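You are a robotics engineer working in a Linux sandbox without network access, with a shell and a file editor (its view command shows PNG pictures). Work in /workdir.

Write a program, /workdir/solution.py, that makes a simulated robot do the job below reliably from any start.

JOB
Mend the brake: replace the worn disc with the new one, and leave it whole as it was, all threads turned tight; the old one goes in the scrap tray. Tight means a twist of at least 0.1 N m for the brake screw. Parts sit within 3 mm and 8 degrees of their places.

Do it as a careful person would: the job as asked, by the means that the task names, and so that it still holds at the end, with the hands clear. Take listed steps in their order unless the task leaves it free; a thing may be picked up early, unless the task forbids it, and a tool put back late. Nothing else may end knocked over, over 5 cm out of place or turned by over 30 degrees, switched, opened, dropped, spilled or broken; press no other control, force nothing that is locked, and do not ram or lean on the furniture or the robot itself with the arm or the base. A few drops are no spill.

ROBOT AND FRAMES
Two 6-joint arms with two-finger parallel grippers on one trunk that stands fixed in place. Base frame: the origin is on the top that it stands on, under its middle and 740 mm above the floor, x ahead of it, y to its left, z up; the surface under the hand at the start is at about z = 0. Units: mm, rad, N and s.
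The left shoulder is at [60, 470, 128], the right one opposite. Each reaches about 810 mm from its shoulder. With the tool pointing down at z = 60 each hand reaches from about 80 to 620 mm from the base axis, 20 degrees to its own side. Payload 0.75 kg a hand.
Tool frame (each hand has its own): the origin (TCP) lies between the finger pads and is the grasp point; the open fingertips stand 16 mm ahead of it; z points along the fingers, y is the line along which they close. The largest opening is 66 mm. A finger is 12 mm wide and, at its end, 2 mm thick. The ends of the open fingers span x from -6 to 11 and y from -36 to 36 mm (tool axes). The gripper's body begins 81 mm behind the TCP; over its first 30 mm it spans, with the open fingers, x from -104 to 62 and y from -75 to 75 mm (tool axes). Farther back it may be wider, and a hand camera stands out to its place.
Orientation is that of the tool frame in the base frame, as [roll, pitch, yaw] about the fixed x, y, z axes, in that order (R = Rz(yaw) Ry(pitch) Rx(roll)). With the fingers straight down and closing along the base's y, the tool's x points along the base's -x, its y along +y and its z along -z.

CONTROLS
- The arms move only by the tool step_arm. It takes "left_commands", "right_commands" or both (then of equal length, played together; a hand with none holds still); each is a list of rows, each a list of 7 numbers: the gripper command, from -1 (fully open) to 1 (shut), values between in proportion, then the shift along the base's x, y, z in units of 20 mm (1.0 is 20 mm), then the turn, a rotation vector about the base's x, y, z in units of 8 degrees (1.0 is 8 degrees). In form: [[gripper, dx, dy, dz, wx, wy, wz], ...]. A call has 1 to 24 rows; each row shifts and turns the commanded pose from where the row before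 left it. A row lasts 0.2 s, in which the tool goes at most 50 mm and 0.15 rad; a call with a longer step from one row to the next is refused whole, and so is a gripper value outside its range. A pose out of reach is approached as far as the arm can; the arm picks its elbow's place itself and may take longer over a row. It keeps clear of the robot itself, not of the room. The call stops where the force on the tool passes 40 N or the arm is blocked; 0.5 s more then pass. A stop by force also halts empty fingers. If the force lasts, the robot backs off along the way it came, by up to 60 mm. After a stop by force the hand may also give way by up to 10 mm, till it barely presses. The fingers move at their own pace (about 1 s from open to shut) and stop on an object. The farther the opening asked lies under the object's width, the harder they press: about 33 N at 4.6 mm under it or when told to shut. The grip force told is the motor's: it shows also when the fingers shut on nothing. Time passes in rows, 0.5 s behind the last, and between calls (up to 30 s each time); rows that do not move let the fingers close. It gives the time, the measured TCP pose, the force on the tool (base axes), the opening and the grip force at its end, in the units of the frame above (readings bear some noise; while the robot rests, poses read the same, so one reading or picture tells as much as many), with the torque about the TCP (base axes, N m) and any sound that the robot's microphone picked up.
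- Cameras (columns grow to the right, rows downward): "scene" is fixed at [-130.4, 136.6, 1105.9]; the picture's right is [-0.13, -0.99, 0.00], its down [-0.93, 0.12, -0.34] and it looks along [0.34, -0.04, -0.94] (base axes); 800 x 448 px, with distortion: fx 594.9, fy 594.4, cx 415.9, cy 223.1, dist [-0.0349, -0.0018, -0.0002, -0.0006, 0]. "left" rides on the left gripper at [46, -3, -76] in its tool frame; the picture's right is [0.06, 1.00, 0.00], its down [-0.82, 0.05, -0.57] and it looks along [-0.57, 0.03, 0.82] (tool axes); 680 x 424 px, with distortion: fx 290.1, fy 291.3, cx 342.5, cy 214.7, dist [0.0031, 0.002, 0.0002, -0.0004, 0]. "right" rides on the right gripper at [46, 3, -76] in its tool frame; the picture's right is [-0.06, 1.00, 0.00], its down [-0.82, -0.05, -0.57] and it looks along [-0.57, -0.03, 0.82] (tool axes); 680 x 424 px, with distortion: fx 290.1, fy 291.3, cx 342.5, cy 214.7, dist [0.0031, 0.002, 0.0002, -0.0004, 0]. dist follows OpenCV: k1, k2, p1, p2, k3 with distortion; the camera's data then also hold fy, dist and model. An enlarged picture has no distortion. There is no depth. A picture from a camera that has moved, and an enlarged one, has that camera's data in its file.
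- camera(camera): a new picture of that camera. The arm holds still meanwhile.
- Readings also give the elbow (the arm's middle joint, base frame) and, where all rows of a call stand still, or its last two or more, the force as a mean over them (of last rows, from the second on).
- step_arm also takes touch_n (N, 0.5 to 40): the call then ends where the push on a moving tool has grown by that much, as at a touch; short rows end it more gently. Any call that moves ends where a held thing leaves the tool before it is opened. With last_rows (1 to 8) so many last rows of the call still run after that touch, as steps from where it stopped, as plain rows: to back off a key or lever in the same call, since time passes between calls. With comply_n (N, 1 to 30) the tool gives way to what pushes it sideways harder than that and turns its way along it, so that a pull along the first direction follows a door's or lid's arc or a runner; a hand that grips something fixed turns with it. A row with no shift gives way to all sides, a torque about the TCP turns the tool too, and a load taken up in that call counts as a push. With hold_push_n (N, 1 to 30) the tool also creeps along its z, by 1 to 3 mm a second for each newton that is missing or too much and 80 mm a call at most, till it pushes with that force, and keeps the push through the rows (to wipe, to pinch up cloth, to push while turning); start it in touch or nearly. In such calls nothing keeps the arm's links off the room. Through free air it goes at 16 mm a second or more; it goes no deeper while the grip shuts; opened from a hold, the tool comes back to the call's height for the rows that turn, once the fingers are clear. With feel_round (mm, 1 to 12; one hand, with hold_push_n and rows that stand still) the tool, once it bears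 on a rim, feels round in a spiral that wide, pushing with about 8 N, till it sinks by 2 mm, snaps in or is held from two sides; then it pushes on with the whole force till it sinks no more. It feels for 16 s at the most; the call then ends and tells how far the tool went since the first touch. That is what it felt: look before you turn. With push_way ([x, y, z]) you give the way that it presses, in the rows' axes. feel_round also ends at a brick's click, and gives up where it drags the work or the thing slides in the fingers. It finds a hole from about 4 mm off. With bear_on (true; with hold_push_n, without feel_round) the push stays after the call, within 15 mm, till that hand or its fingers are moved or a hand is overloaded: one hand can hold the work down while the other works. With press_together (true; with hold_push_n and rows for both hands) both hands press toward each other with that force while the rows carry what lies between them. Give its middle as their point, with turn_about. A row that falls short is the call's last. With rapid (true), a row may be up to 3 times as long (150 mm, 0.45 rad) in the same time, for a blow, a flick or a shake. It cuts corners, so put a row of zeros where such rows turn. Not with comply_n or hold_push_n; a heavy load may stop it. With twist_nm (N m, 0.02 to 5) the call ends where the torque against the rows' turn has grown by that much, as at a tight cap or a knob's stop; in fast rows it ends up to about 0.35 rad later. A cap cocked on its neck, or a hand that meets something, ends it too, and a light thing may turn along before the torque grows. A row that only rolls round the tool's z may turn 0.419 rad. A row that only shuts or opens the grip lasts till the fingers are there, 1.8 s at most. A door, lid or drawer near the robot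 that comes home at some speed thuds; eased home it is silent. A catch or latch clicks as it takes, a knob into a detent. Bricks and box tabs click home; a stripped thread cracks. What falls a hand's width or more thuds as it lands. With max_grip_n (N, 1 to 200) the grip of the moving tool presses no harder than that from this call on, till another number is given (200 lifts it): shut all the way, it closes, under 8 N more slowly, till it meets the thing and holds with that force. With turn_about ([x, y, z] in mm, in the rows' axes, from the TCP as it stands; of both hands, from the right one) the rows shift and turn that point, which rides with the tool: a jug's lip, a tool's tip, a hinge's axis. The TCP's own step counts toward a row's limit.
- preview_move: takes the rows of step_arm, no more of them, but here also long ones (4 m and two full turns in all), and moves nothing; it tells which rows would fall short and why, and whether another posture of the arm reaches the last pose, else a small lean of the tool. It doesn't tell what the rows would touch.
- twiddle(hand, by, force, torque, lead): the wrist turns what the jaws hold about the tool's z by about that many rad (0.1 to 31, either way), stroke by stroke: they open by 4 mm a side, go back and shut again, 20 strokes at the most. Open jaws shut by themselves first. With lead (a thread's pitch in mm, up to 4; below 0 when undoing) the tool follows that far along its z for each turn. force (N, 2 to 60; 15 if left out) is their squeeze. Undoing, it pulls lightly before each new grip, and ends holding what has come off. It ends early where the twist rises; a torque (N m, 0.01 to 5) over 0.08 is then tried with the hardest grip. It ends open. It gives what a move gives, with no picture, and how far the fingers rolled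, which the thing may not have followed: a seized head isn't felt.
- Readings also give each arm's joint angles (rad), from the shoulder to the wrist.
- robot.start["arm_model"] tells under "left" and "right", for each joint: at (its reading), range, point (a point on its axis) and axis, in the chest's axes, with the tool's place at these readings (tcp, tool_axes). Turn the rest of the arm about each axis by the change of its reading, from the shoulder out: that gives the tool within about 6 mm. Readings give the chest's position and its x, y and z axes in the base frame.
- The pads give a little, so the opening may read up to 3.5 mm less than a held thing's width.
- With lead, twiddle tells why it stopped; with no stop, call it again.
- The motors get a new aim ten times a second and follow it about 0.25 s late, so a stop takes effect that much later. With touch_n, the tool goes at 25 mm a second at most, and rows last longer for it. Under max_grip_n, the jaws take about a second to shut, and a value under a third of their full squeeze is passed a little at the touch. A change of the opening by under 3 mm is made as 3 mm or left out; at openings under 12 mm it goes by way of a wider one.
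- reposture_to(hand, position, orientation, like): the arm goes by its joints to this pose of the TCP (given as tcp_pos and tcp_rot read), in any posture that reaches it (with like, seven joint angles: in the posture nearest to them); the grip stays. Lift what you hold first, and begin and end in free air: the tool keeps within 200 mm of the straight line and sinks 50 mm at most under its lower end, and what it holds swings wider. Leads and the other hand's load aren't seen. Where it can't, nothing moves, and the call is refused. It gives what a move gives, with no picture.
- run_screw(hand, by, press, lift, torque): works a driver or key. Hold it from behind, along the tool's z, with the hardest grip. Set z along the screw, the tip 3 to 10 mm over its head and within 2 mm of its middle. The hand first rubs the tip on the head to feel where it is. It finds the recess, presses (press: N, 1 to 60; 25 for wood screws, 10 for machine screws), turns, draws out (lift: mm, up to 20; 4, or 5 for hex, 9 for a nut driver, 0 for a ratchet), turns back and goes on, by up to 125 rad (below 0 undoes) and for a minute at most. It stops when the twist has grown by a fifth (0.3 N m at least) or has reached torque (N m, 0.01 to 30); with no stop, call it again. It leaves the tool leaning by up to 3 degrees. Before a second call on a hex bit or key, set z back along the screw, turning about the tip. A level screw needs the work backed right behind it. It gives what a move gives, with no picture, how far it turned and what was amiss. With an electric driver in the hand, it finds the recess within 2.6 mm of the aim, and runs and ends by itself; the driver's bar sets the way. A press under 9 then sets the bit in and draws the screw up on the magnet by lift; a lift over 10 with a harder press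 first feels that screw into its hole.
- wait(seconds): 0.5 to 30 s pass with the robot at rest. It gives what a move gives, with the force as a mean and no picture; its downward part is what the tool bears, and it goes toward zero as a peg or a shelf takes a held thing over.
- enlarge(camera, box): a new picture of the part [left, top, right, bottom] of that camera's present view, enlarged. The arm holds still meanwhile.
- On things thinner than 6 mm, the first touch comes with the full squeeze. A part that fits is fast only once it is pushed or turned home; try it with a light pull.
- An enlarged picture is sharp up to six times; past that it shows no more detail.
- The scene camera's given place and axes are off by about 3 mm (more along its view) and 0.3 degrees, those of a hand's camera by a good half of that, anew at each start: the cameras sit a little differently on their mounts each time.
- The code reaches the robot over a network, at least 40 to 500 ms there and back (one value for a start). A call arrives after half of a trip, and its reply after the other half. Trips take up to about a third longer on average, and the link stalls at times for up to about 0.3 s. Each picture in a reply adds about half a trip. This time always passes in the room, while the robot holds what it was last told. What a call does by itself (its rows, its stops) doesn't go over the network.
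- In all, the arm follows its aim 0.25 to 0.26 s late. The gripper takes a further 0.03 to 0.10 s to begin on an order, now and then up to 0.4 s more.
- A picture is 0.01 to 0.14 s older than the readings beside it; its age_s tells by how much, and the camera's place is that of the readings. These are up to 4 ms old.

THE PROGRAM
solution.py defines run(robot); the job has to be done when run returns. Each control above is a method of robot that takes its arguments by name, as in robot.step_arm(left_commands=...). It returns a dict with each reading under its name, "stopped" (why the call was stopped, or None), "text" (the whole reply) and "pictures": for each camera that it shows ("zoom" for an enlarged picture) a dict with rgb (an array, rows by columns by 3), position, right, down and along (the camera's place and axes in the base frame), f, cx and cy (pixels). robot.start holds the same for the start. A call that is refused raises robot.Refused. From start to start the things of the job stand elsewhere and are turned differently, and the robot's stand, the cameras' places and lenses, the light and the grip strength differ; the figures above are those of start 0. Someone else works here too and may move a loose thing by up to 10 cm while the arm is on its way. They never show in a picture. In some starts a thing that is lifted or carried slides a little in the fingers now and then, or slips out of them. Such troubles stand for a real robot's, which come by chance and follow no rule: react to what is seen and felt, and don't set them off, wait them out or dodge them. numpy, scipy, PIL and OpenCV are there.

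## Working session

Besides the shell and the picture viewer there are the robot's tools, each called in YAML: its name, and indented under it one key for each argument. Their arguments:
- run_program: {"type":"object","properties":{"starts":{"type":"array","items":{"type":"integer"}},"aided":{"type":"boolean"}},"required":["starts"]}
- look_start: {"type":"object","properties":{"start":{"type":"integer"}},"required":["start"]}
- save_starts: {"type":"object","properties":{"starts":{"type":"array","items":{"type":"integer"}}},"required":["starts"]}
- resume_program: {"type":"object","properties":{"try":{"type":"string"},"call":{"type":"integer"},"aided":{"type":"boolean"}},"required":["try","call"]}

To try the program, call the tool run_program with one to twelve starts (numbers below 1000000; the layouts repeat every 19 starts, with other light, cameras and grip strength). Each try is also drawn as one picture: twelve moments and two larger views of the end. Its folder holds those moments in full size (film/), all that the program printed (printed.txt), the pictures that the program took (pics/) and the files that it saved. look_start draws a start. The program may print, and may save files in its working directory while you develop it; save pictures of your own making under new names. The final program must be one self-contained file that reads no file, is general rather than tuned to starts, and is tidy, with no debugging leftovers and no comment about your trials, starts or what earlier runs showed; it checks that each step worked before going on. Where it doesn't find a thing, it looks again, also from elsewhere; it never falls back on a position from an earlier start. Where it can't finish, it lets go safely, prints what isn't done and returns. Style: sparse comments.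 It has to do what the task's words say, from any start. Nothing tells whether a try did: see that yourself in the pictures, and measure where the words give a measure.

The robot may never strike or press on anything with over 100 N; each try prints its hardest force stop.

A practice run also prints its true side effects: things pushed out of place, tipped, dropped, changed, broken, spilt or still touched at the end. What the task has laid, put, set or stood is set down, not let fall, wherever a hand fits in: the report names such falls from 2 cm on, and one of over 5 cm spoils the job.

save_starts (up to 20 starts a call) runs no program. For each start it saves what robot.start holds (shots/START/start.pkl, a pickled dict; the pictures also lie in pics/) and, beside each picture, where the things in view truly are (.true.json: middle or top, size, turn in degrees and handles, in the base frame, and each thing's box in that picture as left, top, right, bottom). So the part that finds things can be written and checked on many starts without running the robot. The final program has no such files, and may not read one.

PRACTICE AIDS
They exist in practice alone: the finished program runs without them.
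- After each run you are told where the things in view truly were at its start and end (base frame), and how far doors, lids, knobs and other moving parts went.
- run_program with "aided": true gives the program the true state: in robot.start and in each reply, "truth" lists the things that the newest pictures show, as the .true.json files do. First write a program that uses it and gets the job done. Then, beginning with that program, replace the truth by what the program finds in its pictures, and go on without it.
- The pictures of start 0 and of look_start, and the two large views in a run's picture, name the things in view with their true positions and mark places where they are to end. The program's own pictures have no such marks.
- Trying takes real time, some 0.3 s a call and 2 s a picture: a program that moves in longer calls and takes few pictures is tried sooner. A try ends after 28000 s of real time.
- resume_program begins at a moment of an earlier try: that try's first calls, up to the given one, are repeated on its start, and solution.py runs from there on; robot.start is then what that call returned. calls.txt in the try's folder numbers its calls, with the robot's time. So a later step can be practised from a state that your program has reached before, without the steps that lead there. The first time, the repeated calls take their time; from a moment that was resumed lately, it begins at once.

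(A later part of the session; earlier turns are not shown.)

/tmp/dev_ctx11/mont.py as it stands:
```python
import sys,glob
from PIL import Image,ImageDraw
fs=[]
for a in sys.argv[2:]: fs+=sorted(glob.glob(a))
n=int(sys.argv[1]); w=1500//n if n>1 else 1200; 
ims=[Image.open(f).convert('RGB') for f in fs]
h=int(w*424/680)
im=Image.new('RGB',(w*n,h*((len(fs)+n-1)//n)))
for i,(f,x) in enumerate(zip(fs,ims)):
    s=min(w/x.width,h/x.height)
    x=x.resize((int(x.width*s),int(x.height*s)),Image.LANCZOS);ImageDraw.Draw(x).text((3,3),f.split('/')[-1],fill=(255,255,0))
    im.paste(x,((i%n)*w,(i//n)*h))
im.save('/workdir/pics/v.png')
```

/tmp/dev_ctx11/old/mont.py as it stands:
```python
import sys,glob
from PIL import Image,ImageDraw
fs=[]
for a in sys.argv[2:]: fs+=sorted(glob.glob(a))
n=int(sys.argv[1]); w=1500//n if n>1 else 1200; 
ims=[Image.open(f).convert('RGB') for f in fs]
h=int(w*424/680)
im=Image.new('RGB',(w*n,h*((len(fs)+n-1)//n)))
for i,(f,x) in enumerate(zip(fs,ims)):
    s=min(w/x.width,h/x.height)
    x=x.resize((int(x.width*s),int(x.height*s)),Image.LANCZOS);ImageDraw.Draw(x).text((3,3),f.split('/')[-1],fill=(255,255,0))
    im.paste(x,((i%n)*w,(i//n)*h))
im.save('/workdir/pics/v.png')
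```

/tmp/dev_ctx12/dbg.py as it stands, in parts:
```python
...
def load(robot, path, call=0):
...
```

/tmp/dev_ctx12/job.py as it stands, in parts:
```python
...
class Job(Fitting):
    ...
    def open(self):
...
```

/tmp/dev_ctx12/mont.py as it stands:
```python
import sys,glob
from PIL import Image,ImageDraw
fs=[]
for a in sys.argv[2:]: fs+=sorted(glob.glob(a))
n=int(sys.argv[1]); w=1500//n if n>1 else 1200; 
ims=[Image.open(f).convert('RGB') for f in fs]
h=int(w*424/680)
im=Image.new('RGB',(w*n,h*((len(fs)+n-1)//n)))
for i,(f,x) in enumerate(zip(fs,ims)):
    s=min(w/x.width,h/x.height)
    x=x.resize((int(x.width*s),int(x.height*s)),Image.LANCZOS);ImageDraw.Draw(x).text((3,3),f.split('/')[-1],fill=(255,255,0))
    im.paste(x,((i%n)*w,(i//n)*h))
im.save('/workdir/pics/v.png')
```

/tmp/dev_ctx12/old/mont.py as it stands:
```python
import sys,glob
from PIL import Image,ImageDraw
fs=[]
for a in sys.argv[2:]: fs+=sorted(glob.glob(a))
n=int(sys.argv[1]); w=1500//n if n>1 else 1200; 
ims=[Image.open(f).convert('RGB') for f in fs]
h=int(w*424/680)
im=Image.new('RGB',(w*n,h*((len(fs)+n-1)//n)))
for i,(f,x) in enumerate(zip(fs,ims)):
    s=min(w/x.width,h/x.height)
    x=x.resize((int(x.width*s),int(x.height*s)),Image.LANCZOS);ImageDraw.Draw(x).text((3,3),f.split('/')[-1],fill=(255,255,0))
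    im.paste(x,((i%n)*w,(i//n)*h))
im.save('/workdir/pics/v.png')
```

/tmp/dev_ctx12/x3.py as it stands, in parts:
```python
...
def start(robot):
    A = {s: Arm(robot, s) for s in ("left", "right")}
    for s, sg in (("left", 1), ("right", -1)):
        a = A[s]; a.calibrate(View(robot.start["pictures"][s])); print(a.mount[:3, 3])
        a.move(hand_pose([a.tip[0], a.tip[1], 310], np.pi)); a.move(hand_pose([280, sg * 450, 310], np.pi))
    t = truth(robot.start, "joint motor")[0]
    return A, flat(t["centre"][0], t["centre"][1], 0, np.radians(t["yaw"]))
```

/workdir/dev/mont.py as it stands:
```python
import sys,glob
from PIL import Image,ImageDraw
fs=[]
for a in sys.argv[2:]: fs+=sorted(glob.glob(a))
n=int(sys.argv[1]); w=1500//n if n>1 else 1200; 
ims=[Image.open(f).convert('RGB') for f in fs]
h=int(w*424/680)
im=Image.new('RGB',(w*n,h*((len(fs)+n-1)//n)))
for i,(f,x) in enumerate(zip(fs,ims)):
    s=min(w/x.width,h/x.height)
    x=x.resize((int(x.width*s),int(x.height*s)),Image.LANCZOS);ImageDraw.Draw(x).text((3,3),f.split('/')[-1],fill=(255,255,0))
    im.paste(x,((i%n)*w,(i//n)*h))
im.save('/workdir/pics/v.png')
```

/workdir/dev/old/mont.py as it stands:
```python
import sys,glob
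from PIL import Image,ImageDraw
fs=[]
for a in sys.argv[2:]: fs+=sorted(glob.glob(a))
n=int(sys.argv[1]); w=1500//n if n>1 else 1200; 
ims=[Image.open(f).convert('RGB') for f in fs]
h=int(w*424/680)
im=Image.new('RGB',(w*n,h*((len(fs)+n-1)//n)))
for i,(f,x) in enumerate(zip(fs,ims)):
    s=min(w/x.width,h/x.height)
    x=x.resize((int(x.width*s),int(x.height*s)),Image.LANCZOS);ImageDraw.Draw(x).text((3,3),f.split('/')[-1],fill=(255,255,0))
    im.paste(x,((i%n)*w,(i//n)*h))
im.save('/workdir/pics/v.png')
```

```bash
cd /workdir; cat dev/mock.py
```

```text
"""Kinematic smoke test of solution.py: python mock.py [fault rate] layouts..."""
import sys, pickle, time, os, traceback; os.chdir('/tmp'); sys.path.insert(0,'/workdir'); sys.dont_write_bytecode=True
import numpy as np
import solution as S
from solution import *
L=pickle.load(open('/workdir/dev/layouts.pkl','rb'))
class Refused(Exception): pass
class Mock:
    Refused=Refused
    def __init__(self,k,rate,seed):
        self.start=pickle.load(open(f'/workdir/shots/{k}/start.pkl','rb')); self._n=0; self.t=0; self.rng=np.random.default_rng(seed); self.rate=rate
        self.kin={s:Arm(self,s) for s in ('left','right')}
        self.st={s:dict(aim=a.read,q=a.q.copy(),c=a.q.copy(),w=66.0,F=np.zeros(3)) for s,a in self.kin.items()}
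        self.rise={1:0.0,-1:0.0}; self.job=None; self.notes=[]
    def fault(self,k=1): return self.rng.random()<self.rate*k
    def reply(self,stopped=None,text='clock'):
        self._n+=1; o=dict(clock=round(self.t,1),stopped=stopped,text=text,pictures={})
        for s,a in self.kin.items():
            st=self.st[s]; T=a.forward(st['q'])
            o.update({s+'_tcp_pos':T[:3,3],s+'_tcp_rot':Rotation.from_matrix(T[:3,:3]).as_euler('xyz'),s+'_joint angles':np.insert(st['q'],2,0),s+'_grip_width':st['w'],s+'_ft_force':st['F'],s+'_torque':T[:3,2]*st.get('tw',0),s+'_grasp_force':0})
        return o
    def pic(self,camera):
        p=dict(self.start['pictures'][camera]); p['rgb']=np.full_like(p['rgb'],128); self.t+=.25; o=self.reply(); o['pictures']={camera:p,'zoom':p}; return o
    def camera(self,camera): return self.pic(camera)
    def enlarge(self,camera,box):
        assert box[2]>box[0] and box[3]>box[1] and min(box)>=0,box
        return self.pic(camera)
    def reposture_to(self,hand,position,orientation,like):
        st=self.st[hand]; st['c']=np.delete(like,2); st['q']=st['c']-DROOP; st['aim']=self.kin[hand].forward(st['c']); self.t+=3; return self.reply()
    def step_arm(self,twist_nm=None,max_grip_n=None,**kw):
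        (key,rows),=kw.items(); s=key.split('_')[0]; a,st=self.kin[s],self.st[s]; job=self.job; arm=job.arms[s=='right']
        assert 1<=len(rows)<=24; text='clock'; stopped=None; roll0=st['q'][5]
        for r in rows:
            r=np.array(r); v=np.radians(r[4:]*8); A=st['aim']; assert np.isfinite(r).all() and abs(r[0])<=1
            pure=np.linalg.norm(r[1:4])*20<1 and np.linalg.norm(np.cross(v,A[:3,2]))<0.01
            assert np.linalg.norm(r[1:4])*20<=50 and np.linalg.norm(v)<=(0.419 if pure else 0.15),r
            st['aim']=pose(A[:3,3]+r[1:4]*20,rot(v)@A[:3,:3]); c=a.solve(st['aim'],st['c']); lim=a.limits+(-.008,.008)
            if np.any(c<lim[:,0]) or np.any(c>lim[:,1]) or np.abs(a.forward(c)-st['aim']).max()>.1:
                text='out of reach'; self.notes.append(('reach',s,self.t,np.round(c,2))); c=np.clip(c,*lim.T)
            st['c']=c; free=c-DROOP-(arm.bias-arm.droop)+self.rng.normal(0,.0015,6)
            st['q']=np.clip(st['q'],free-FRICTION_BAND,free+FRICTION_BAND); self.t+=.2
        T,J=a.forward(st['q'],True); st['F']=np.zeros(3); st['tw']=0; M=job.motor.T; pen=0
        if isinstance(arm.load,Part):
            P=T@arm.hold; low=apply(P,arm.load.foot*UP); near=np.linalg.norm(low[:2]-M[:2,3])<20
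            pen=(apply(job.seats(arm.load)[0],arm.load.foot*UP)[2] if near else 4)-low[2]
        elif arm.load and from_behind(arm):
            tip=(T@arm.hold)[:3,3]
            for e in (1,-1):
                h=apply(M,(e*34,0,103+self.rise[e]))
                if np.linalg.norm(tip[:2]-h[:2])<9 and tip[2]<h[2]-3:
                    pen=h[2]-3-tip[2]; turn=(st['q'][5]-roll0)*a.spin
                    if abs(turn)>.2:
                        self.rise[e]=np.clip(self.rise[e]-turn/6.28*.8,0,4)
                        if self.rise[e]==0 and turn>0:
                            st['tw']=-.4
                            if twist_nm: stopped='the torque grew'
        if pen>0: st['q'][1]+=pen/J[2,1]; st['F'][2]=2*pen
        opening=(1-rows[-1][0])*33
        if opening>0: st['w']=opening
        elif not arm.load and (st['w']>30 and st.get('open',1)):
            st['w']=22.4; tip=tip_of(T)
            if not any(f.name in('grip_driver','pass_on') for f in traceback.extract_stack()):
                st['w']=[f for f,_ in traceback.walk_stack(None) if f.f_code.co_name=='take'][0].f_locals['part'].span
            if self.fault(8): st['w']=0
        elif arm.load and self.fault(.15): st['w']=0
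        st['open']=opening>0
        if self.fault(.1): stopped='force'
        if stopped: st['aim']=a.forward(st['q'])
        self.t+=.75; return self.reply(stopped,text)
def one(k,rate,seed):
    S.fit_pose=lambda views,body,T,*a,**kw:(T,0.9,100)
    r=Mock(k,rate,seed)
    S.fit_pose=lambda views,body,T,*a,**kw:(T,0.9 if not r.fault() else .3,100)
    S.locate=lambda view,body,guesses,*a,**kw:(guesses[0],0.9 if not r.fault(2) else .3,100)
    g=lambda n,z=0: flat(*L[k][n]['centre'][:2],z,np.radians(L[k][n]['yaw']))
    D=(g('cross screwdriver',24) if 'cross screwdriver' in L[k] else flat(70,-235,24,1.5))@pose((102,0,0),np.c_[UP,(0,1,0),(-1,0,0)])
    true=dict(motor=g('joint motor'),tray=g('scrap tray'),driver=D); true['new disc']=g('new disc',L[k]['new disc']['centre'][2])
    def spot(self,thing,camera,view):
        if r.fault(10): return False
        T=true[thing.name] if thing.T is None else thing.T
        thing.T=thing.settled(T,apply(T,thing.pivot)+1000*UP); return True
    S.Bench.spot=spot
    def rise(self,screw):
        RISE(self,screw); x=r.rise[screw.end]-.2; screw.place(x,x-1.2,x+1.7); return screw.rise
    S.Screwing.measure=rise
    def shows(self):
        SHOWS(self); return not r.fault(30)
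    S.Fitting.disc_shows=shows
    def misfit(self,arm,part,G):
        MISFIT(self,arm,part,G); return 2.0 if part is self.cover else 0.3
    S.Fitting.misfit=misfit
    init=S.Job.__init__
    def spy(self,robot): r.job=self; init(self,robot)
    S.Job.__init__=spy; t=time.time()
    try: S.run(r)
    except Exception: traceback.print_exc(limit=-5,file=sys.stdout)
    S.Job.__init__=init
    print('== layout',k,'sim %.0f s, %d calls, cpu %.0f s'%(r.t,r._n,time.time()-t),r.rise,r.notes[:3],flush=True)
RISE,MISFIT,SHOWS=S.Screwing.measure,S.Fitting.misfit,S.Fitting.disc_shows
class P(pickle.Pickler):
    def reducer_override(self,o):
        assert getattr(type(o),'__module__','')!='solution',o
        return NotImplemented
S.pickle=type('x',(),dict(dump=staticmethod(lambda o,f:P(f).dump(o))))
if os.environ.get('V'): S.log=print
rate=float(sys.argv[1])
for k in sys.argv[2:]: one(int(k)%19,rate,int(k))
```

```bash
cd /workdir; ls runs | tail -14; for s in 48 52 41; do echo "=== $s"; cat runs/065_start$s/printed.txt | cut -c1-200 | head -20; grep -n -E "^pick|gripping|TROUBLE|  driver|unsettled|laid" runs/065_start$s/log.txt | head -24 | cut -c1-200; done
```

```text
064_start55
064_start56
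065_start38
065_start39
065_start41
065_start42
065_start43
065_start45
065_start46
065_start48
065_start52
065_start54
065_start55
065_start56
=== 48
saved step1 at 20 t 30.4
   !! 49.6 stopped in row 3 (right hand): the held thing left the tool; the commanded pose is now the measured one []
undoing the screws: the driver slipped out of the hand
saved step2 at 393 t 611.1
saved step3 at 424 t 668.5
taking the cover off: the cover does not come off
undoing the screws: the driver was missed
undoing the screws: the driver was missed
undoing the screws: the driver is out of reach
Not done: undoing the screws; laying the driver down; taking the cover off; putting the worn disc in the scrap tray; fitting the new disc; putting the cover back; tightening the screws; putting the dr
9:pick right [ 15. -54.] 30.954915028125264 -1.6273726182303516
10:  driver 0.91 87 1 [-107.57    1.31  123.14    2.99    1.1    93.39] roll 7 w 66.0 40.7
11:  driver 0.92 110 1 [-108.96   -0.66   76.29    1.58   -0.47   46.45] roll 3 w 31.0 43.4
12:       unsettled [-3.4  -0.16 -2.02] [ 0.39 -0.47 -0.03]
13:  gripping [-3.4  -0.16 -2.02] [ 0.39 -0.47 -0.03] [11.9 -6.4 18.2]
14:TROUBLE undoing the screws the driver slipped out of the hand 49.6
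46:pick right [ 15. -54.] 30.954915028125264 -1.6273726182303516
47:  driver 0.92 89 1 [-111.97   -0.02  122.     -1.03    0.34   93.67] roll 4 w 66.0 68.7
48:  driver 0.90 110 1 [-112.5    -0.13   71.96   -1.04   -0.09   45.75] roll -1 w 31.0 71.4
49:  gripping [-0.88 -0.09 -1.47] [ 0.41 -0.02 -0.2 ] [ 7.  -1.6  3.5]
50:  driver 0.89 110 1 [-109.69    1.22   49.45    0.86    0.45   19.65] roll 3 w 23.2 77.5
51:  driver 0.91 108 1 [-108.61    1.6    53.56    1.01    0.5    20.53] roll 1 w 23.0 87.0
52:  driver 0.77 57 49 [-16.32  11.24 245.3  -14.33   8.62 130.84] roll 3 w 50.0 96.3
53:  driver 0.83 55 35 [-37.3    5.95 213.72 -12.32   3.39 102.01] roll -6 w 50.0 99.3
54:  driver 0.63 115 49 [  2.     3.51 161.18   3.59   0.67  46.73] roll -1 w 42.0 104.5
55:       unsettled [-4.4  -0.84 -1.83] [ 0.91 -0.01 -0.42]
56:  driver 0.76 145 49 [  2.98 -10.26 129.18  13.29  -2.32  15.42] roll 32 w 41.6 112.8
57:       unsettled [0.15 0.38 0.31] [-0.63  0.56 -0.29]
59:  driver 0.78 262 49 [ 21.53   4.97 139.9   15.67   7.1   25.57] roll 57 w 41.0 122.6
60:       unsettled [ 2.2  -0.24  0.53] [-0.57  0.17  0.09]
62:  driver 0.82 70 5 [  4.64  -1.12 125.09   3.52   0.71  10.61] roll 3 w 26.9 131.8
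64:  driver 0.95 229 15 [ 29.31  -2.26 125.19   6.36  -0.5   13.03] roll 4 w 26.8 145.5
67:  driver 0.93 136 1 [ 28.36  -2.25 124.98   6.61  -0.46  12.58] roll -1 w 26.8 148.0
70:  driver 0.85 87 5 [ 32.23  -1.96 129.72   4.99  -0.66  18.52] roll 3 w 26.6 153.8
=== 52
saved step1 at 20 t 32.7
saved step2 at 218 t 390.7
saved step3 at 249 t 453.6
saved step4 at 288 t 526.3
saved step5 at 318 t 575.8
saved step6 at 372 t 655.1
putting the cover back: the housing does not go on
   !! 958.3 None ['heard: thud, thud']
putting the cover back: the housing can't be put aside
putting the cover back: the housing can't be put aside
putting the cover back: the housing can't be put aside
Not done: putting the cover back; tightening the screws; putting the driver back
9:pick right [  0. -40.] 31.786061951567305 4.208054873806381
10:  driver 0.89 93 1 [-108.98    7.39   86.25    5.51    6.     85.  ] roll 3 w 66.0 44.1
11:  driver 0.91 115 1 [-115.76    1.43   43.11   -1.26    1.05   43.08] roll 3 w 32.0 47.1
12:  gripping [-0.89 -0.54 -0.71] [ 0.58 -0.44 -0.24] [ 1.6 -2.2  9.1]
13:  driver 0.92 125 1 [-116.27    0.09   11.65   -1.79   -0.15   13.9 ] roll 2 w 25.9 54.9
14:  driver 0.95 130 1 [-116.42   -0.16   12.19   -1.94   -0.17   14.23] roll 1 w 25.9 64.0
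15:  driver 0.87 60 7 [-16.89   1.76 258.23 -17.9   -0.55 143.75] roll 0 w 50.0 73.7
16:  driver 0.76 67 49 [  4.49  -1.99 216.88   3.79  -1.6  102.38] roll 4 w 50.0 77.0
17:  driver 0.83 181 7 [  5.41   0.05 161.73   4.29   0.17  47.24] roll -3 w 42.0 82.3
18:  driver 0.90 246 7 [  4.99   0.52 134.65   3.76   1.07  20.16] roll -0 w 42.0 87.5
20:  driver 0.96 73 5 [  4.44   0.38 130.58   3.02  -0.5   16.1 ] roll -0 w 25.7 90.6
22:  driver 0.89 189 3 [  5.4    0.6  131.31   2.92  -0.38  16.84] roll 1 w 25.7 105.9
25:  driver 0.96 69 1 [  2.31   0.97 130.91   3.27  -0.41  16.42] roll 1 w 25.7 108.7
32:  driver 0.92 69 1 [  1.53   1.51 131.34   2.58  -0.37  16.86] roll -1 w 25.6 123.8
38:  driver 0.96 68 1 [ -0.63   0.85 130.54   2.49  -0.47  16.09] roll 0 w 25.6 140.8
45:  driver 0.89 63 1 [ -0.93   1.08 130.71   2.34  -0.46  16.26] roll -0 w 25.6 155.7
52:  driver 0.89 68 1 [  0.17   0.93 130.53   2.32  -0.44  16.06] roll -0 w 25.6 172.7
61:  driver 0.91 171 3 [  1.98   0.55 131.18   2.07  -0.35  16.69] roll 0 w 25.5 195.0
64:  driver 0.93 127 1 [  1.87   0.73 128.18   3.04  -0.43  13.69] roll -0 w 25.5 197.6
70:  driver 0.89 126 1 [  1.32   0.51 129.84   2.39  -0.45  15.35] roll -1 w 25.5 213.0
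76:  driver 0.91 126 1 [  1.61   0.63 128.8    2.71  -0.43  14.31] roll 0 w 25.5 229.7
82:  driver 0.91 157 3 [  0.29   0.84 130.38   1.97  -0.31  15.9 ] roll 0 w 25.5 256.3
85:  driver 0.89 109 1 [ -0.38   0.86 129.22   2.29  -0.31  14.76] roll 1 w 25.5 258.7
88:       unsettled [ 0.91  0.58 -0.03] [ 0.56 -0.28  0.16]
=== 41
saved step1 at 20 t 29.4
saved step2 at 202 t 325.5
saved step3 at 237 t 388.5
   !! 445.5 stopped in row 1 (left hand): the force on the tool passed its limit at 46 N (the readings are from after the stop); the commanded pose is now the measured one []
taking the cover off: stopped in row 1 (left hand): the force on the tool passed its limit at 46 N (the readings are from after the stop); the commanded pose is now the measured one
saved step4 at 281 t 469.6
saved step5 at 312 t 511.1
saved step6 at 368 t 584.8
saved step7 at 431 t 665.9
tightening the screws: the driver was missed
saved step8 at 690 t 1016.7
saved step9 at 723 t 1071.4
The brake is mended.
9:pick right [  0. -44.] 31.526708147705016 3.3414915088814436
10:  driver 0.92 98 1 [-118.36    4.56   85.15   -3.86    4.46   86.13] roll 1 w 65.9 40.0
11:  driver 0.88 116 1 [-114.55   -0.73   39.19   -0.11   -0.4    42.82] roll 3 w 32.1 42.6
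12:       unsettled [-3.1  -0.85 -2.24] [0.85 0.1  0.13]
13:  gripping [-3.1  -0.85 -2.24] [0.85 0.1  0.13] [ 7.2 -6.8 21.6]
14:  driver 0.87 118 1 [-114.96   -1.07   13.97   -0.48    0.14   15.86] roll 6 w 24.6 51.0
15:  driver 0.87 115 1 [-115.09   -1.31   21.5    -0.65    0.05   17.96] roll -2 w 24.6 59.7
16:  driver 0.80 59 49 [-15.29   8.15 247.76 -14.79   6.21 133.28] roll 3 w 50.0 69.0
17:  driver 0.74 64 49 [  1.44  -0.28 215.42   3.22   1.19 100.94] roll 4 w 50.0 73.2
18:  driver 0.72 162 49 [  6.79   3.2  164.61   4.05   1.2   50.16] roll 1 w 42.1 77.1
19:  driver 0.66 169 49 [  4.11  -2.07 133.8    3.12  -0.71  19.32] roll -0 w 42.1 81.2
21:  driver 0.90 73 5 [  6.33  -0.97 132.6    3.79  -0.46  18.13] roll 1 w 26.2 88.8
23:  driver 0.84 147 3 [  5.85  -0.88 126.45   5.6   -0.34  11.95] roll -2 w 26.2 102.9
26:  driver 0.93 110 1 [  6.29  -1.   125.23   6.03  -0.36  10.73] roll -0 w 26.2 104.7
32:  driver 0.91 105 1 [  1.64  -0.34 127.53   4.36  -0.32  13.06] roll -0 w 25.9 117.9
38:  driver 0.93 105 1 [  0.08  -0.77 126.7    4.19  -0.39  12.28] roll -2 w 25.9 132.0
44:  driver 0.87 104 1 [  0.96  -0.05 129.96   2.92  -0.32  15.47] roll -1 w 25.7 144.4
50:  driver 0.90 108 1 [ -0.45  -0.29 129.81   2.65  -0.36  15.36] roll -1 w 25.7 158.4
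58:  driver 0.84 176 3 [ -0.54  -0.63 130.57   2.35  -0.39  16.11] roll -0 w 25.7 178.5
61:  driver 0.98 61 1 [ -3.32  -0.55 132.23   2.04  -0.36  17.85] roll 1 w 25.7 180.5
67:  driver 0.92 59 1 [ -1.23  -0.65 131.48   2.28  -0.29  17.03] roll 0 w 25.7 197.8
73:  driver 0.93 188 3 [  3.42  -0.27 129.92   2.5   -0.34  15.42] roll -2 w 25.7 220.9
76:  driver 0.88 75 1 [  3.7    0.06 130.17   2.54  -0.48  15.68] roll -1 w 25.7 222.9
82:  driver 0.94 80 1 [  2.63  -0.14 128.73   2.98  -0.46  14.23] roll 0 w 25.7 237.2
```

```bash
cd /workdir; ls runs/065_start48 runs/065_start48/film; ls runs/065_start48/pics | head -30; grep -n -E "^pick|gripping|TROUBLE|laid|saved" runs/065_start48/log.txt | cut -c1-200; python - <<'E'
import pickle,numpy as np
L=pickle.load(open('/workdir/dev/layouts.pkl','rb'))
for k in (3,6,10,12,14,15):
    print(k,{n:(np.round(v['centre']).tolist(),round(v['yaw'])) for n,v in L[k].items() if 'driver' in n or 'board' in n or 'new' in n or 'tray' in n})
print(list(L[10].keys()))
E
```

```text
runs/065_start48:
calls.txt
edge341.png
film
film.png
log.txt
moves.txt
pics
printed.txt
solution.py
step1.pkl
step2.pkl
step3.pkl

runs/065_start48/film:
00_0s.png
01_31s.png
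02_60s.png
03_110s.png
04_158s.png
05_225s.png
06_319s.png
07_440s.png
08_576s.png
09_711s.png
10_740s.png
11_767s.png
000_left.json
000_left.png
000_right.json
000_right.png
000_scene.json
000_scene.png
003_scene.json
003_scene.png
004_zoom.json
004_zoom.png
008_zoom.json
008_zoom.png
015_zoom.json
015_zoom.png
019_scene.json
019_scene.png
020_zoom.json
020_zoom.png
021_scene.json
021_scene.png
022_zoom.json
022_zoom.png
023_zoom.json
023_zoom.png
024_zoom.json
024_zoom.png
028_right.json
028_right.png
031_right.json
031_right.png
8:saved step1 at 20 t 30.4
9:pick right [ 15. -54.] 30.954915028125264 -1.6273726182303516
13:  gripping [-3.4  -0.16 -2.02] [ 0.39 -0.47 -0.03] [11.9 -6.4 18.2]
14:TROUBLE undoing the screws the driver slipped out of the hand 49.6
46:pick right [ 15. -54.] 30.954915028125264 -1.6273726182303516
49:  gripping [-0.88 -0.09 -1.47] [ 0.41 -0.02 -0.2 ] [ 7.  -1.6  3.5]
75:  gripping [ 1.64 -1.08  1.55] [-0.15 -0.38 -0.52] [-0.4  0.3  3. ]
209:  gripping [ 0.66  0.82 -0.65] [ 0.25 -0.8  -0.46] [-2.7 -3.5 -3.2]
235:saved step2 at 393 t 611.1
241:  gripping [-0.09 -0.41  1.22] [-0.19 -0.39 -0.48] [-0.6 -1.2  0.7]
243:  laid [-0.3  -1.45 -0.89] [-0.43 -0.41 -0.04] [ 5.5 -3.3 16.9]
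245:saved step3 at 424 t 668.5
254:TROUBLE taking the cover off the cover does not come off 702.5
269:pick right [ 15. -52.] 31.05994623196639 -0.2503766250961412
274:  gripping [-6.39 -2.55 -3.29] [-0.55  0.38  0.81] [19.2 -3.9 20.2]
275:TROUBLE undoing the screws the driver was missed 728.6
299:pick right [ 15. -54.] 30.954915028125264 -1.6273726182303516
304:  gripping [-2.36 -2.74 -2.84] [ 0.48 -0.88  0.27] [14.6 -5.7 19.2]
305:TROUBLE undoing the screws the driver was missed 756.2
329:TROUBLE undoing the screws the driver is out of reach 765.0
3 {'new disc': ([177.0, -72.0, 12.0], -47), 'scrap tray': ([113.0, 279.0, 15.0], 111)}
6 {'new disc': ([227.0, -175.0, 13.0], -97), 'repair board': ([163.0, -236.0, 9.0], 69), 'scrap tray': ([172.0, 226.0, 15.0], 83), 'cross screwdriver': ([88.0, -208.0, 24.0], 69)}
10 {'new disc': ([60.0, -206.0, 13.0], 176), 'scrap tray': ([88.0, 235.0, 15.0], 85)}
12 {'new disc': ([290.0, -132.0, 13.0], -2), 'scrap tray': ([178.0, 250.0, 15.0], 93), 'repair board': ([170.0, -233.0, 9.0], 93), 'cross screwdriver': ([90.0, -238.0, 24.0], 93)}
14 {'new disc': ([267.0, -206.0, 4.0], 119), 'scrap tray': ([141.0, 290.0, 15.0], 113), 'repair board': ([85.0, -229.0, 9.0], 92)}
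15 {'new disc': ([290.0, -154.0, 4.0], -27), 'scrap tray': ([138.0, 289.0, 15.0], 91), 'repair board': ([100.0, -246.0, 9.0], 85), 'cross screwdriver': ([20.0, -239.0, 24.0], 85)}
['joint motor', 'new disc', 'pressure plate', 'green magnet housing', 'brake screw', 'scrap tray', 'starts', 'yellow hose plug', 'blue hose plug', 'green hose plug']
```

View /workdir/runs/065_start48/film.png

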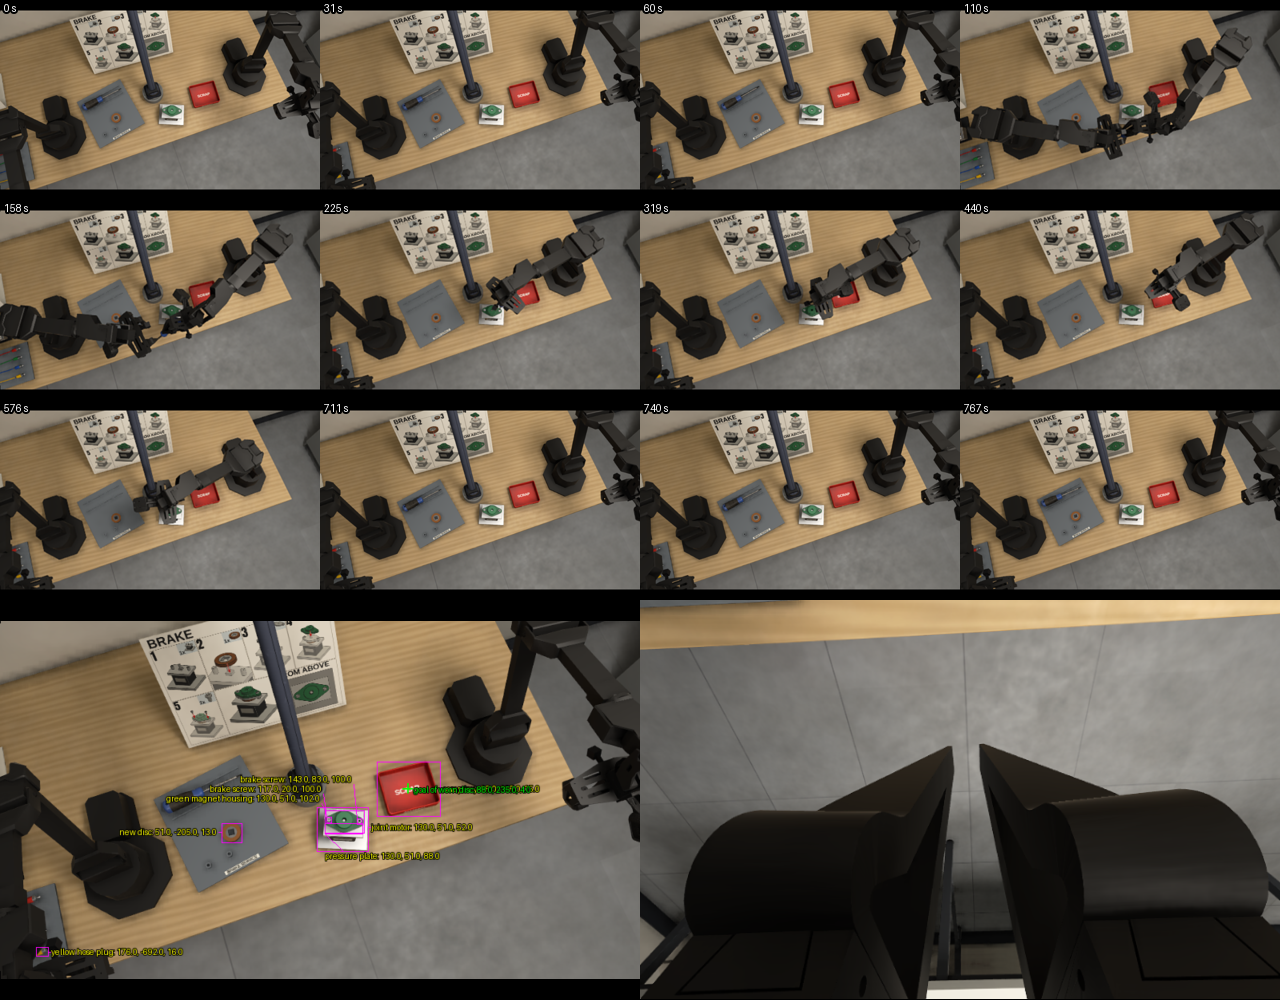

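```bash
cd /workdir; python dev/mont.py 2 runs/065_start48/pics/028_right.png runs/065_start48/pics/031_right.png runs/065_start48/pics/022_zoom.png runs/065_start48/pics/021_scene.png; sed -n 255,330p runs/065_start48/log.txt | grep -v "^  File\|^    " | cut -c1-190
```

```text
Traceback (most recent call last):
<run_path>.Stuck: the cover does not come off
  fit motor 0.86 831 [132.14  49.33  88.11] [-1.48  0.67 -1.89] [-0.86  0.27 -0.17]
pick right [ 15. -52.] 31.05994623196639 -0.2503766250961412
  driver 0.87 88 1 [-114.29    0.72  118.5    -3.72    0.61   88.76] roll 5 w 66.0 719.2
  driver 0.93 111 1 [-113.19    0.24   79.19   -1.85    0.49   52.5 ] roll 3 w 31.0 720.9
  gripping [-6.39 -2.55 -3.29] [-0.55  0.38  0.81] [19.2 -3.9 20.2]
TROUBLE undoing the screws the driver was missed 728.6
Traceback (most recent call last):
<run_path>.Failed: the driver was missed
  fit motor 0.86 831 [132.13  49.34  88.05] [-1.49  0.68 -1.95] [-0.87  0.26 -0.2 ]
  fit driver 0.81 121 [ -38.97 -290.58   24.33] [7.61 8.27 0.33] [-165.21    3.43   -4.26]
pick right [ 15. -54.] 30.954915028125264 -1.6273726182303516
  driver 0.90 87 1 [-106.84    0.2   119.51    3.63    0.63   89.41] roll 5 w 65.9 747.3
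  driver 0.95 111 1 [-112.76   -1.11   79.97   -1.66   -0.05   52.32] roll 3 w 31.0 749.2
  gripping [-2.36 -2.74 -2.84] [ 0.48 -0.88  0.27] [14.6 -5.7 19.2]
TROUBLE undoing the screws the driver was missed 756.2
Traceback (most recent call last):
<run_path>.Failed: the driver was missed
  fit motor 0.85 823 [132.17  49.32  88.23] [-1.46  0.65 -1.77] [-0.86  0.27 -0.17]
  fit driver 0.79 137 [ -55.83 -288.89   35.07] [-2.12  0.34 11.07] [-4.56  4.12 17.64]
TROUBLE undoing the screws the driver is out of reach 765.0
Traceback (most recent call last):
```

View /workdir/pics/v.png

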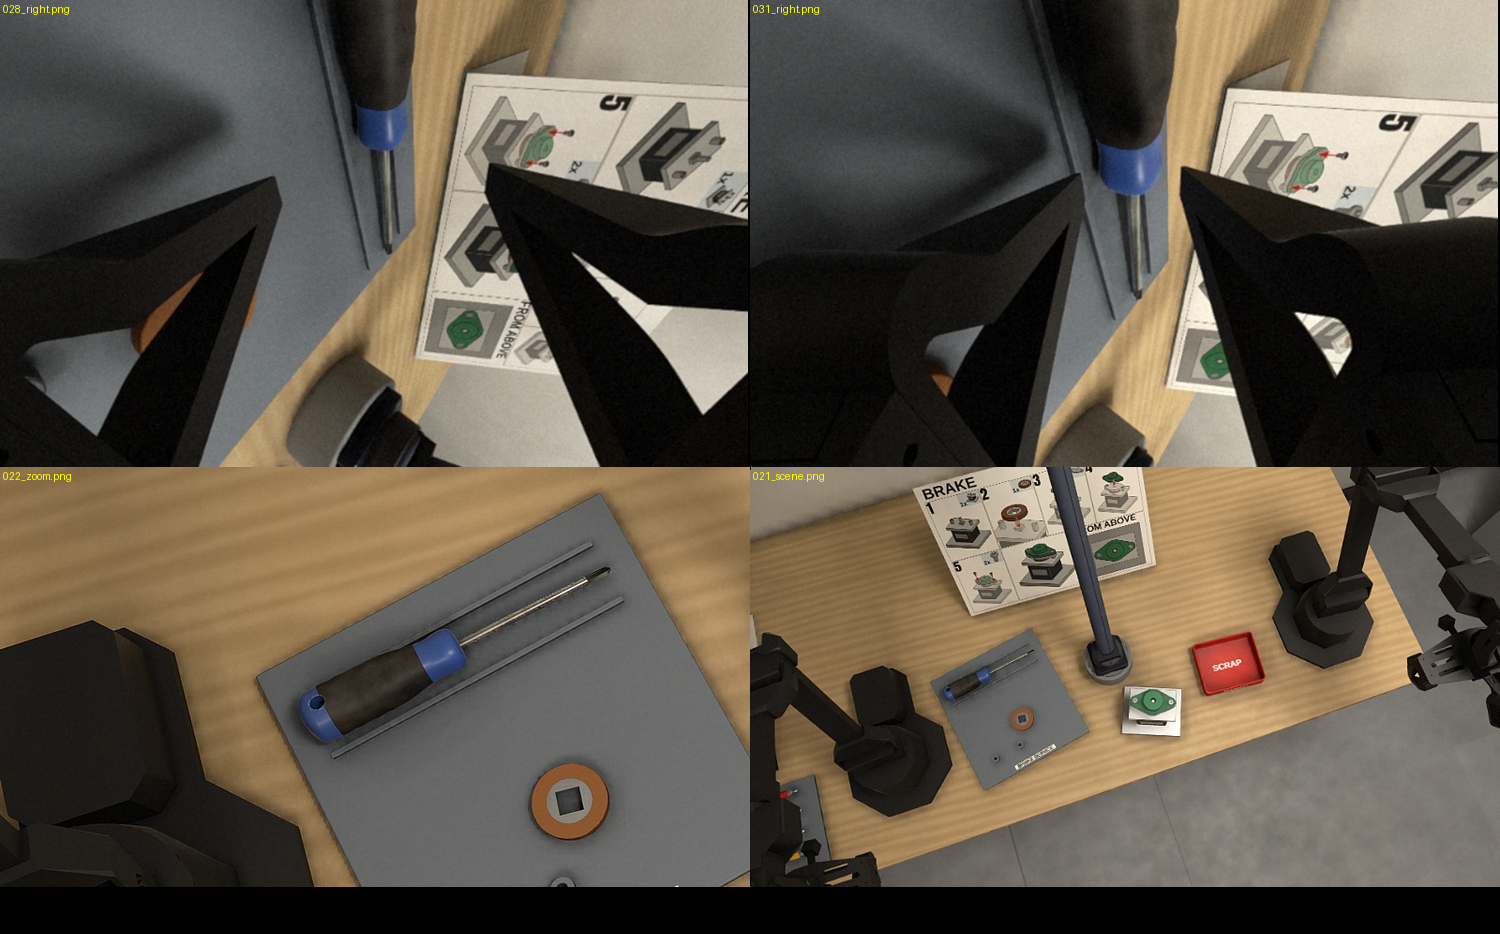

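```bash
cd /workdir; python - <<'E'
import pickle,numpy as np
s=pickle.load(open('/workdir/shots/10/start.pkl','rb'))
print(np.round(s['arm_model']['right']['range'],2))
E
grep -n "^r " runs/065_start48/moves.txt | awk '$2>38 && $2<50' | cut -c1-220; grep -n "^r " runs/065_start48/moves.txt | awk '$2>66 && $2<78' | cut -c1-220
```

```text
[[-3.05  3.05]
 [-1.82  1.22]
 [ 0.    0.  ]
 [ 0.03  3.11]
 [-3.05  3.05]
 [-1.83  2.2 ]
 [-3.05  3.05]]
11:r 39.2 c-q [ 3.17 -6.13  2.2   8.06  2.19 -8.9 ] q [1006.  -296.3 2338.8  731.2 1660.7 -804. ] bias [  0. -10.  -6.   0.  -2.   0.] F [0.9 0.2 2.5] tip [  12.34 -261.88  164.34] w 66.0
12:r 40.7 c-q [ -3.26   3.32   1.45   3.96   4.14 -14.97] q [ 1015.2   -21.   2499.5   766.5  1360.1 -1117.7] bias [  0. -10.  -6.   0.  -2.   0.] F [2.1 1.1 1.8] tip [  10.3  -261.23   64.71] w 66.0
13:r 42.5 c-q [ 2.03 -0.44  2.51  3.56  6.2  -9.09] q [ 1148.5    42.   2572.3   898.8  1220.8 -1182.8] bias [ 0.   -8.83 -4.62  0.3   1.42 -4.07] F [1.  0.6 3. ] tip [ -22.98 -259.88   39.28] w 31.0
14:r 43.4 c-q [  5.15 -10.62  -1.46   1.71   3.6    2.99] q [ 1159.6    43.   2570.4   897.4  1221.4 -1174.9] bias [-1.11 -9.64 -3.37  0.33  4.29 -4.16] F [ 1.   1.7 -3. ] tip [ -25.07 -260.54   39.29] w 31.0
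15:r 45.0 c-q [  3.38   2.41   4.34  10.24   2.23 -12.82] q [ 1225.     85.1  2594.9   968.4  1162.8 -1215.7] bias [-0.98 -9.93 -2.8   0.74  4.08 -3.59] F [ 1.6 -0.4  5.1] tip [ -39.96 -260.92   27.11] w 30.7
16:r 45.9 c-q [ 6.83  1.06 -3.06  2.53  1.48 -4.01] q [ 1230.3    99.9  2595.2   983.1  1165.6 -1229.9] bias [-1.16 -9.16 -2.8   3.26  4.3  -5.36] F [0.8 0.1 3.6] tip [ -42.53 -260.57   26.26] w 30.8
17:r 46.8 c-q [ 27.11   6.9   -3.46  11.74 -11.25   4.93] q [ 1232.8   104.8  2595.8   986.8  1161.4 -1226.8] bias [ -0.16 -10.55  -2.88   0.89   3.46  -1.68] F [11.9 -6.4 18.2] tip [ -42.96 -260.5    25.04] w 29.5
18:r 47.9 c-q [10.21  2.52 -3.67  2.58 -1.92  2.23] q [ 1249.7   109.1  2596.    996.   1152.1 -1224.1] bias [ -0.16 -10.55  -2.88   0.89   3.46  -1.68] F [ 4.91 -2.34  8.57] tip [ -45.91 -260.32   23.5 ] w 22.1
19:r 49.6 c-q [0. 0. 0. 0. 0. 0.] q [ 1251.8    -8.1  2587.8   945.2  1220.2 -1105.2] bias [ -0.16 -11.27  -3.38   5.37   7.16  -1.69] F [-1.3 -1.2  2.4] tip [ -47.33 -263.15   49.46] w 0.0
25:r 67.2 c-q [ 2.71 -2.33  0.87  8.04 -2.65 -9.84] q [1052.5 -284.7 2331.5  725.6 1673.5 -810.2] bias [ 1.22 -7.69 -3.08 -0.38  1.1  -1.18] F [1.  1.2 2.8] tip [   3.32 -265.17  164.59] w 66.0
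26:r 68.7 c-q [ 2.02  4.2  -1.53  7.77  1.27 -9.51] q [ 1055.1    -9.4  2492.4   754.9  1372.1 -1125.1] bias [ 1.22 -7.69 -3.08 -0.38  1.1  -1.18] F [1.4 0.1 2.6] tip [   2.3  -265.21   64.38] w 66.0
27:r 70.5 c-q [  3.22   4.9    1.01  11.03   2.98 -14.07] q [ 1191.6    44.3  2567.8   890.2  1225.8 -1176.9] bias [ 1.22 -7.1  -4.06  1.6   2.13 -2.59] F [1.2 0.5 2.5] tip [ -31.52 -264.27   39.4 ] w 31.0
28:r 71.4 c-q [ 3.6  -4.68 -5.56  4.77  5.21 -3.82] q [ 1199.4    64.   2569.8   903.9  1224.  -1192.3] bias [ 0.1  -6.46 -3.63  4.09  3.43 -5.26] F [ 0.6 -1.8  1.6] tip [ -34.59 -264.72   37.03] w 31.0
29:r 73.0 c-q [-0.98 -2.59  0.88  2.38  5.9  -6.14] q [ 1267.3    85.9  2613.3  1010.7  1143.4 -1250.5] bias [ -1.15 -12.07  -4.21   2.43   3.96  -1.54] F [1.8 1.  2.8] tip [ -50.56 -263.08   25.54] w 31.0
30:r 73.9 c-q [-1.74 -1.32 -3.8   2.06  9.98 -3.82] q [ 1266.1    99.3  2613.3  1018.8  1147.1 -1263.6] bias [ -3.   -12.07  -3.77   1.13   5.7   -1.46] F [ 0.6 -0.8  2.6] tip [ -51.48 -263.14   24.55] w 31.0
31:r 75.0 c-q [ 12.16 -11.98  -4.09   4.56  -4.86   6.38] q [ 1287.9    98.1  2613.6  1026.3  1135.8 -1250. ] bias [ -2.62 -13.2   -3.78  -0.41   6.34   0.36] F [ 7.  -1.6  3.5] tip [ -54.92 -263.3    23.46] w 30.6
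32:r 76.0 c-q [ 5.85 -9.84 -3.91  2.32  2.05  0.48] q [ 1294.2    96.   2613.5  1028.5  1128.9 -1244.1] bias [  1.77 -12.83  -3.88   0.08   2.24   0.37] F [ 2.33 -0.2  -0.05] tip [ -55.39 -262.74   22.89] w 23.2
33:r 77.5 c-q [  2.9  -19.6  -13.93   1.8    8.85  10.13] q [ 1293.    -83.6  2590.9   946.6  1229.3 -1054.9] bias [  1.77 -13.57  -4.49   5.09   5.71   0.36] F [-0.6 -0.5 -4.7] tip [ -55.58 -264.54   62.65] w 23.2
```

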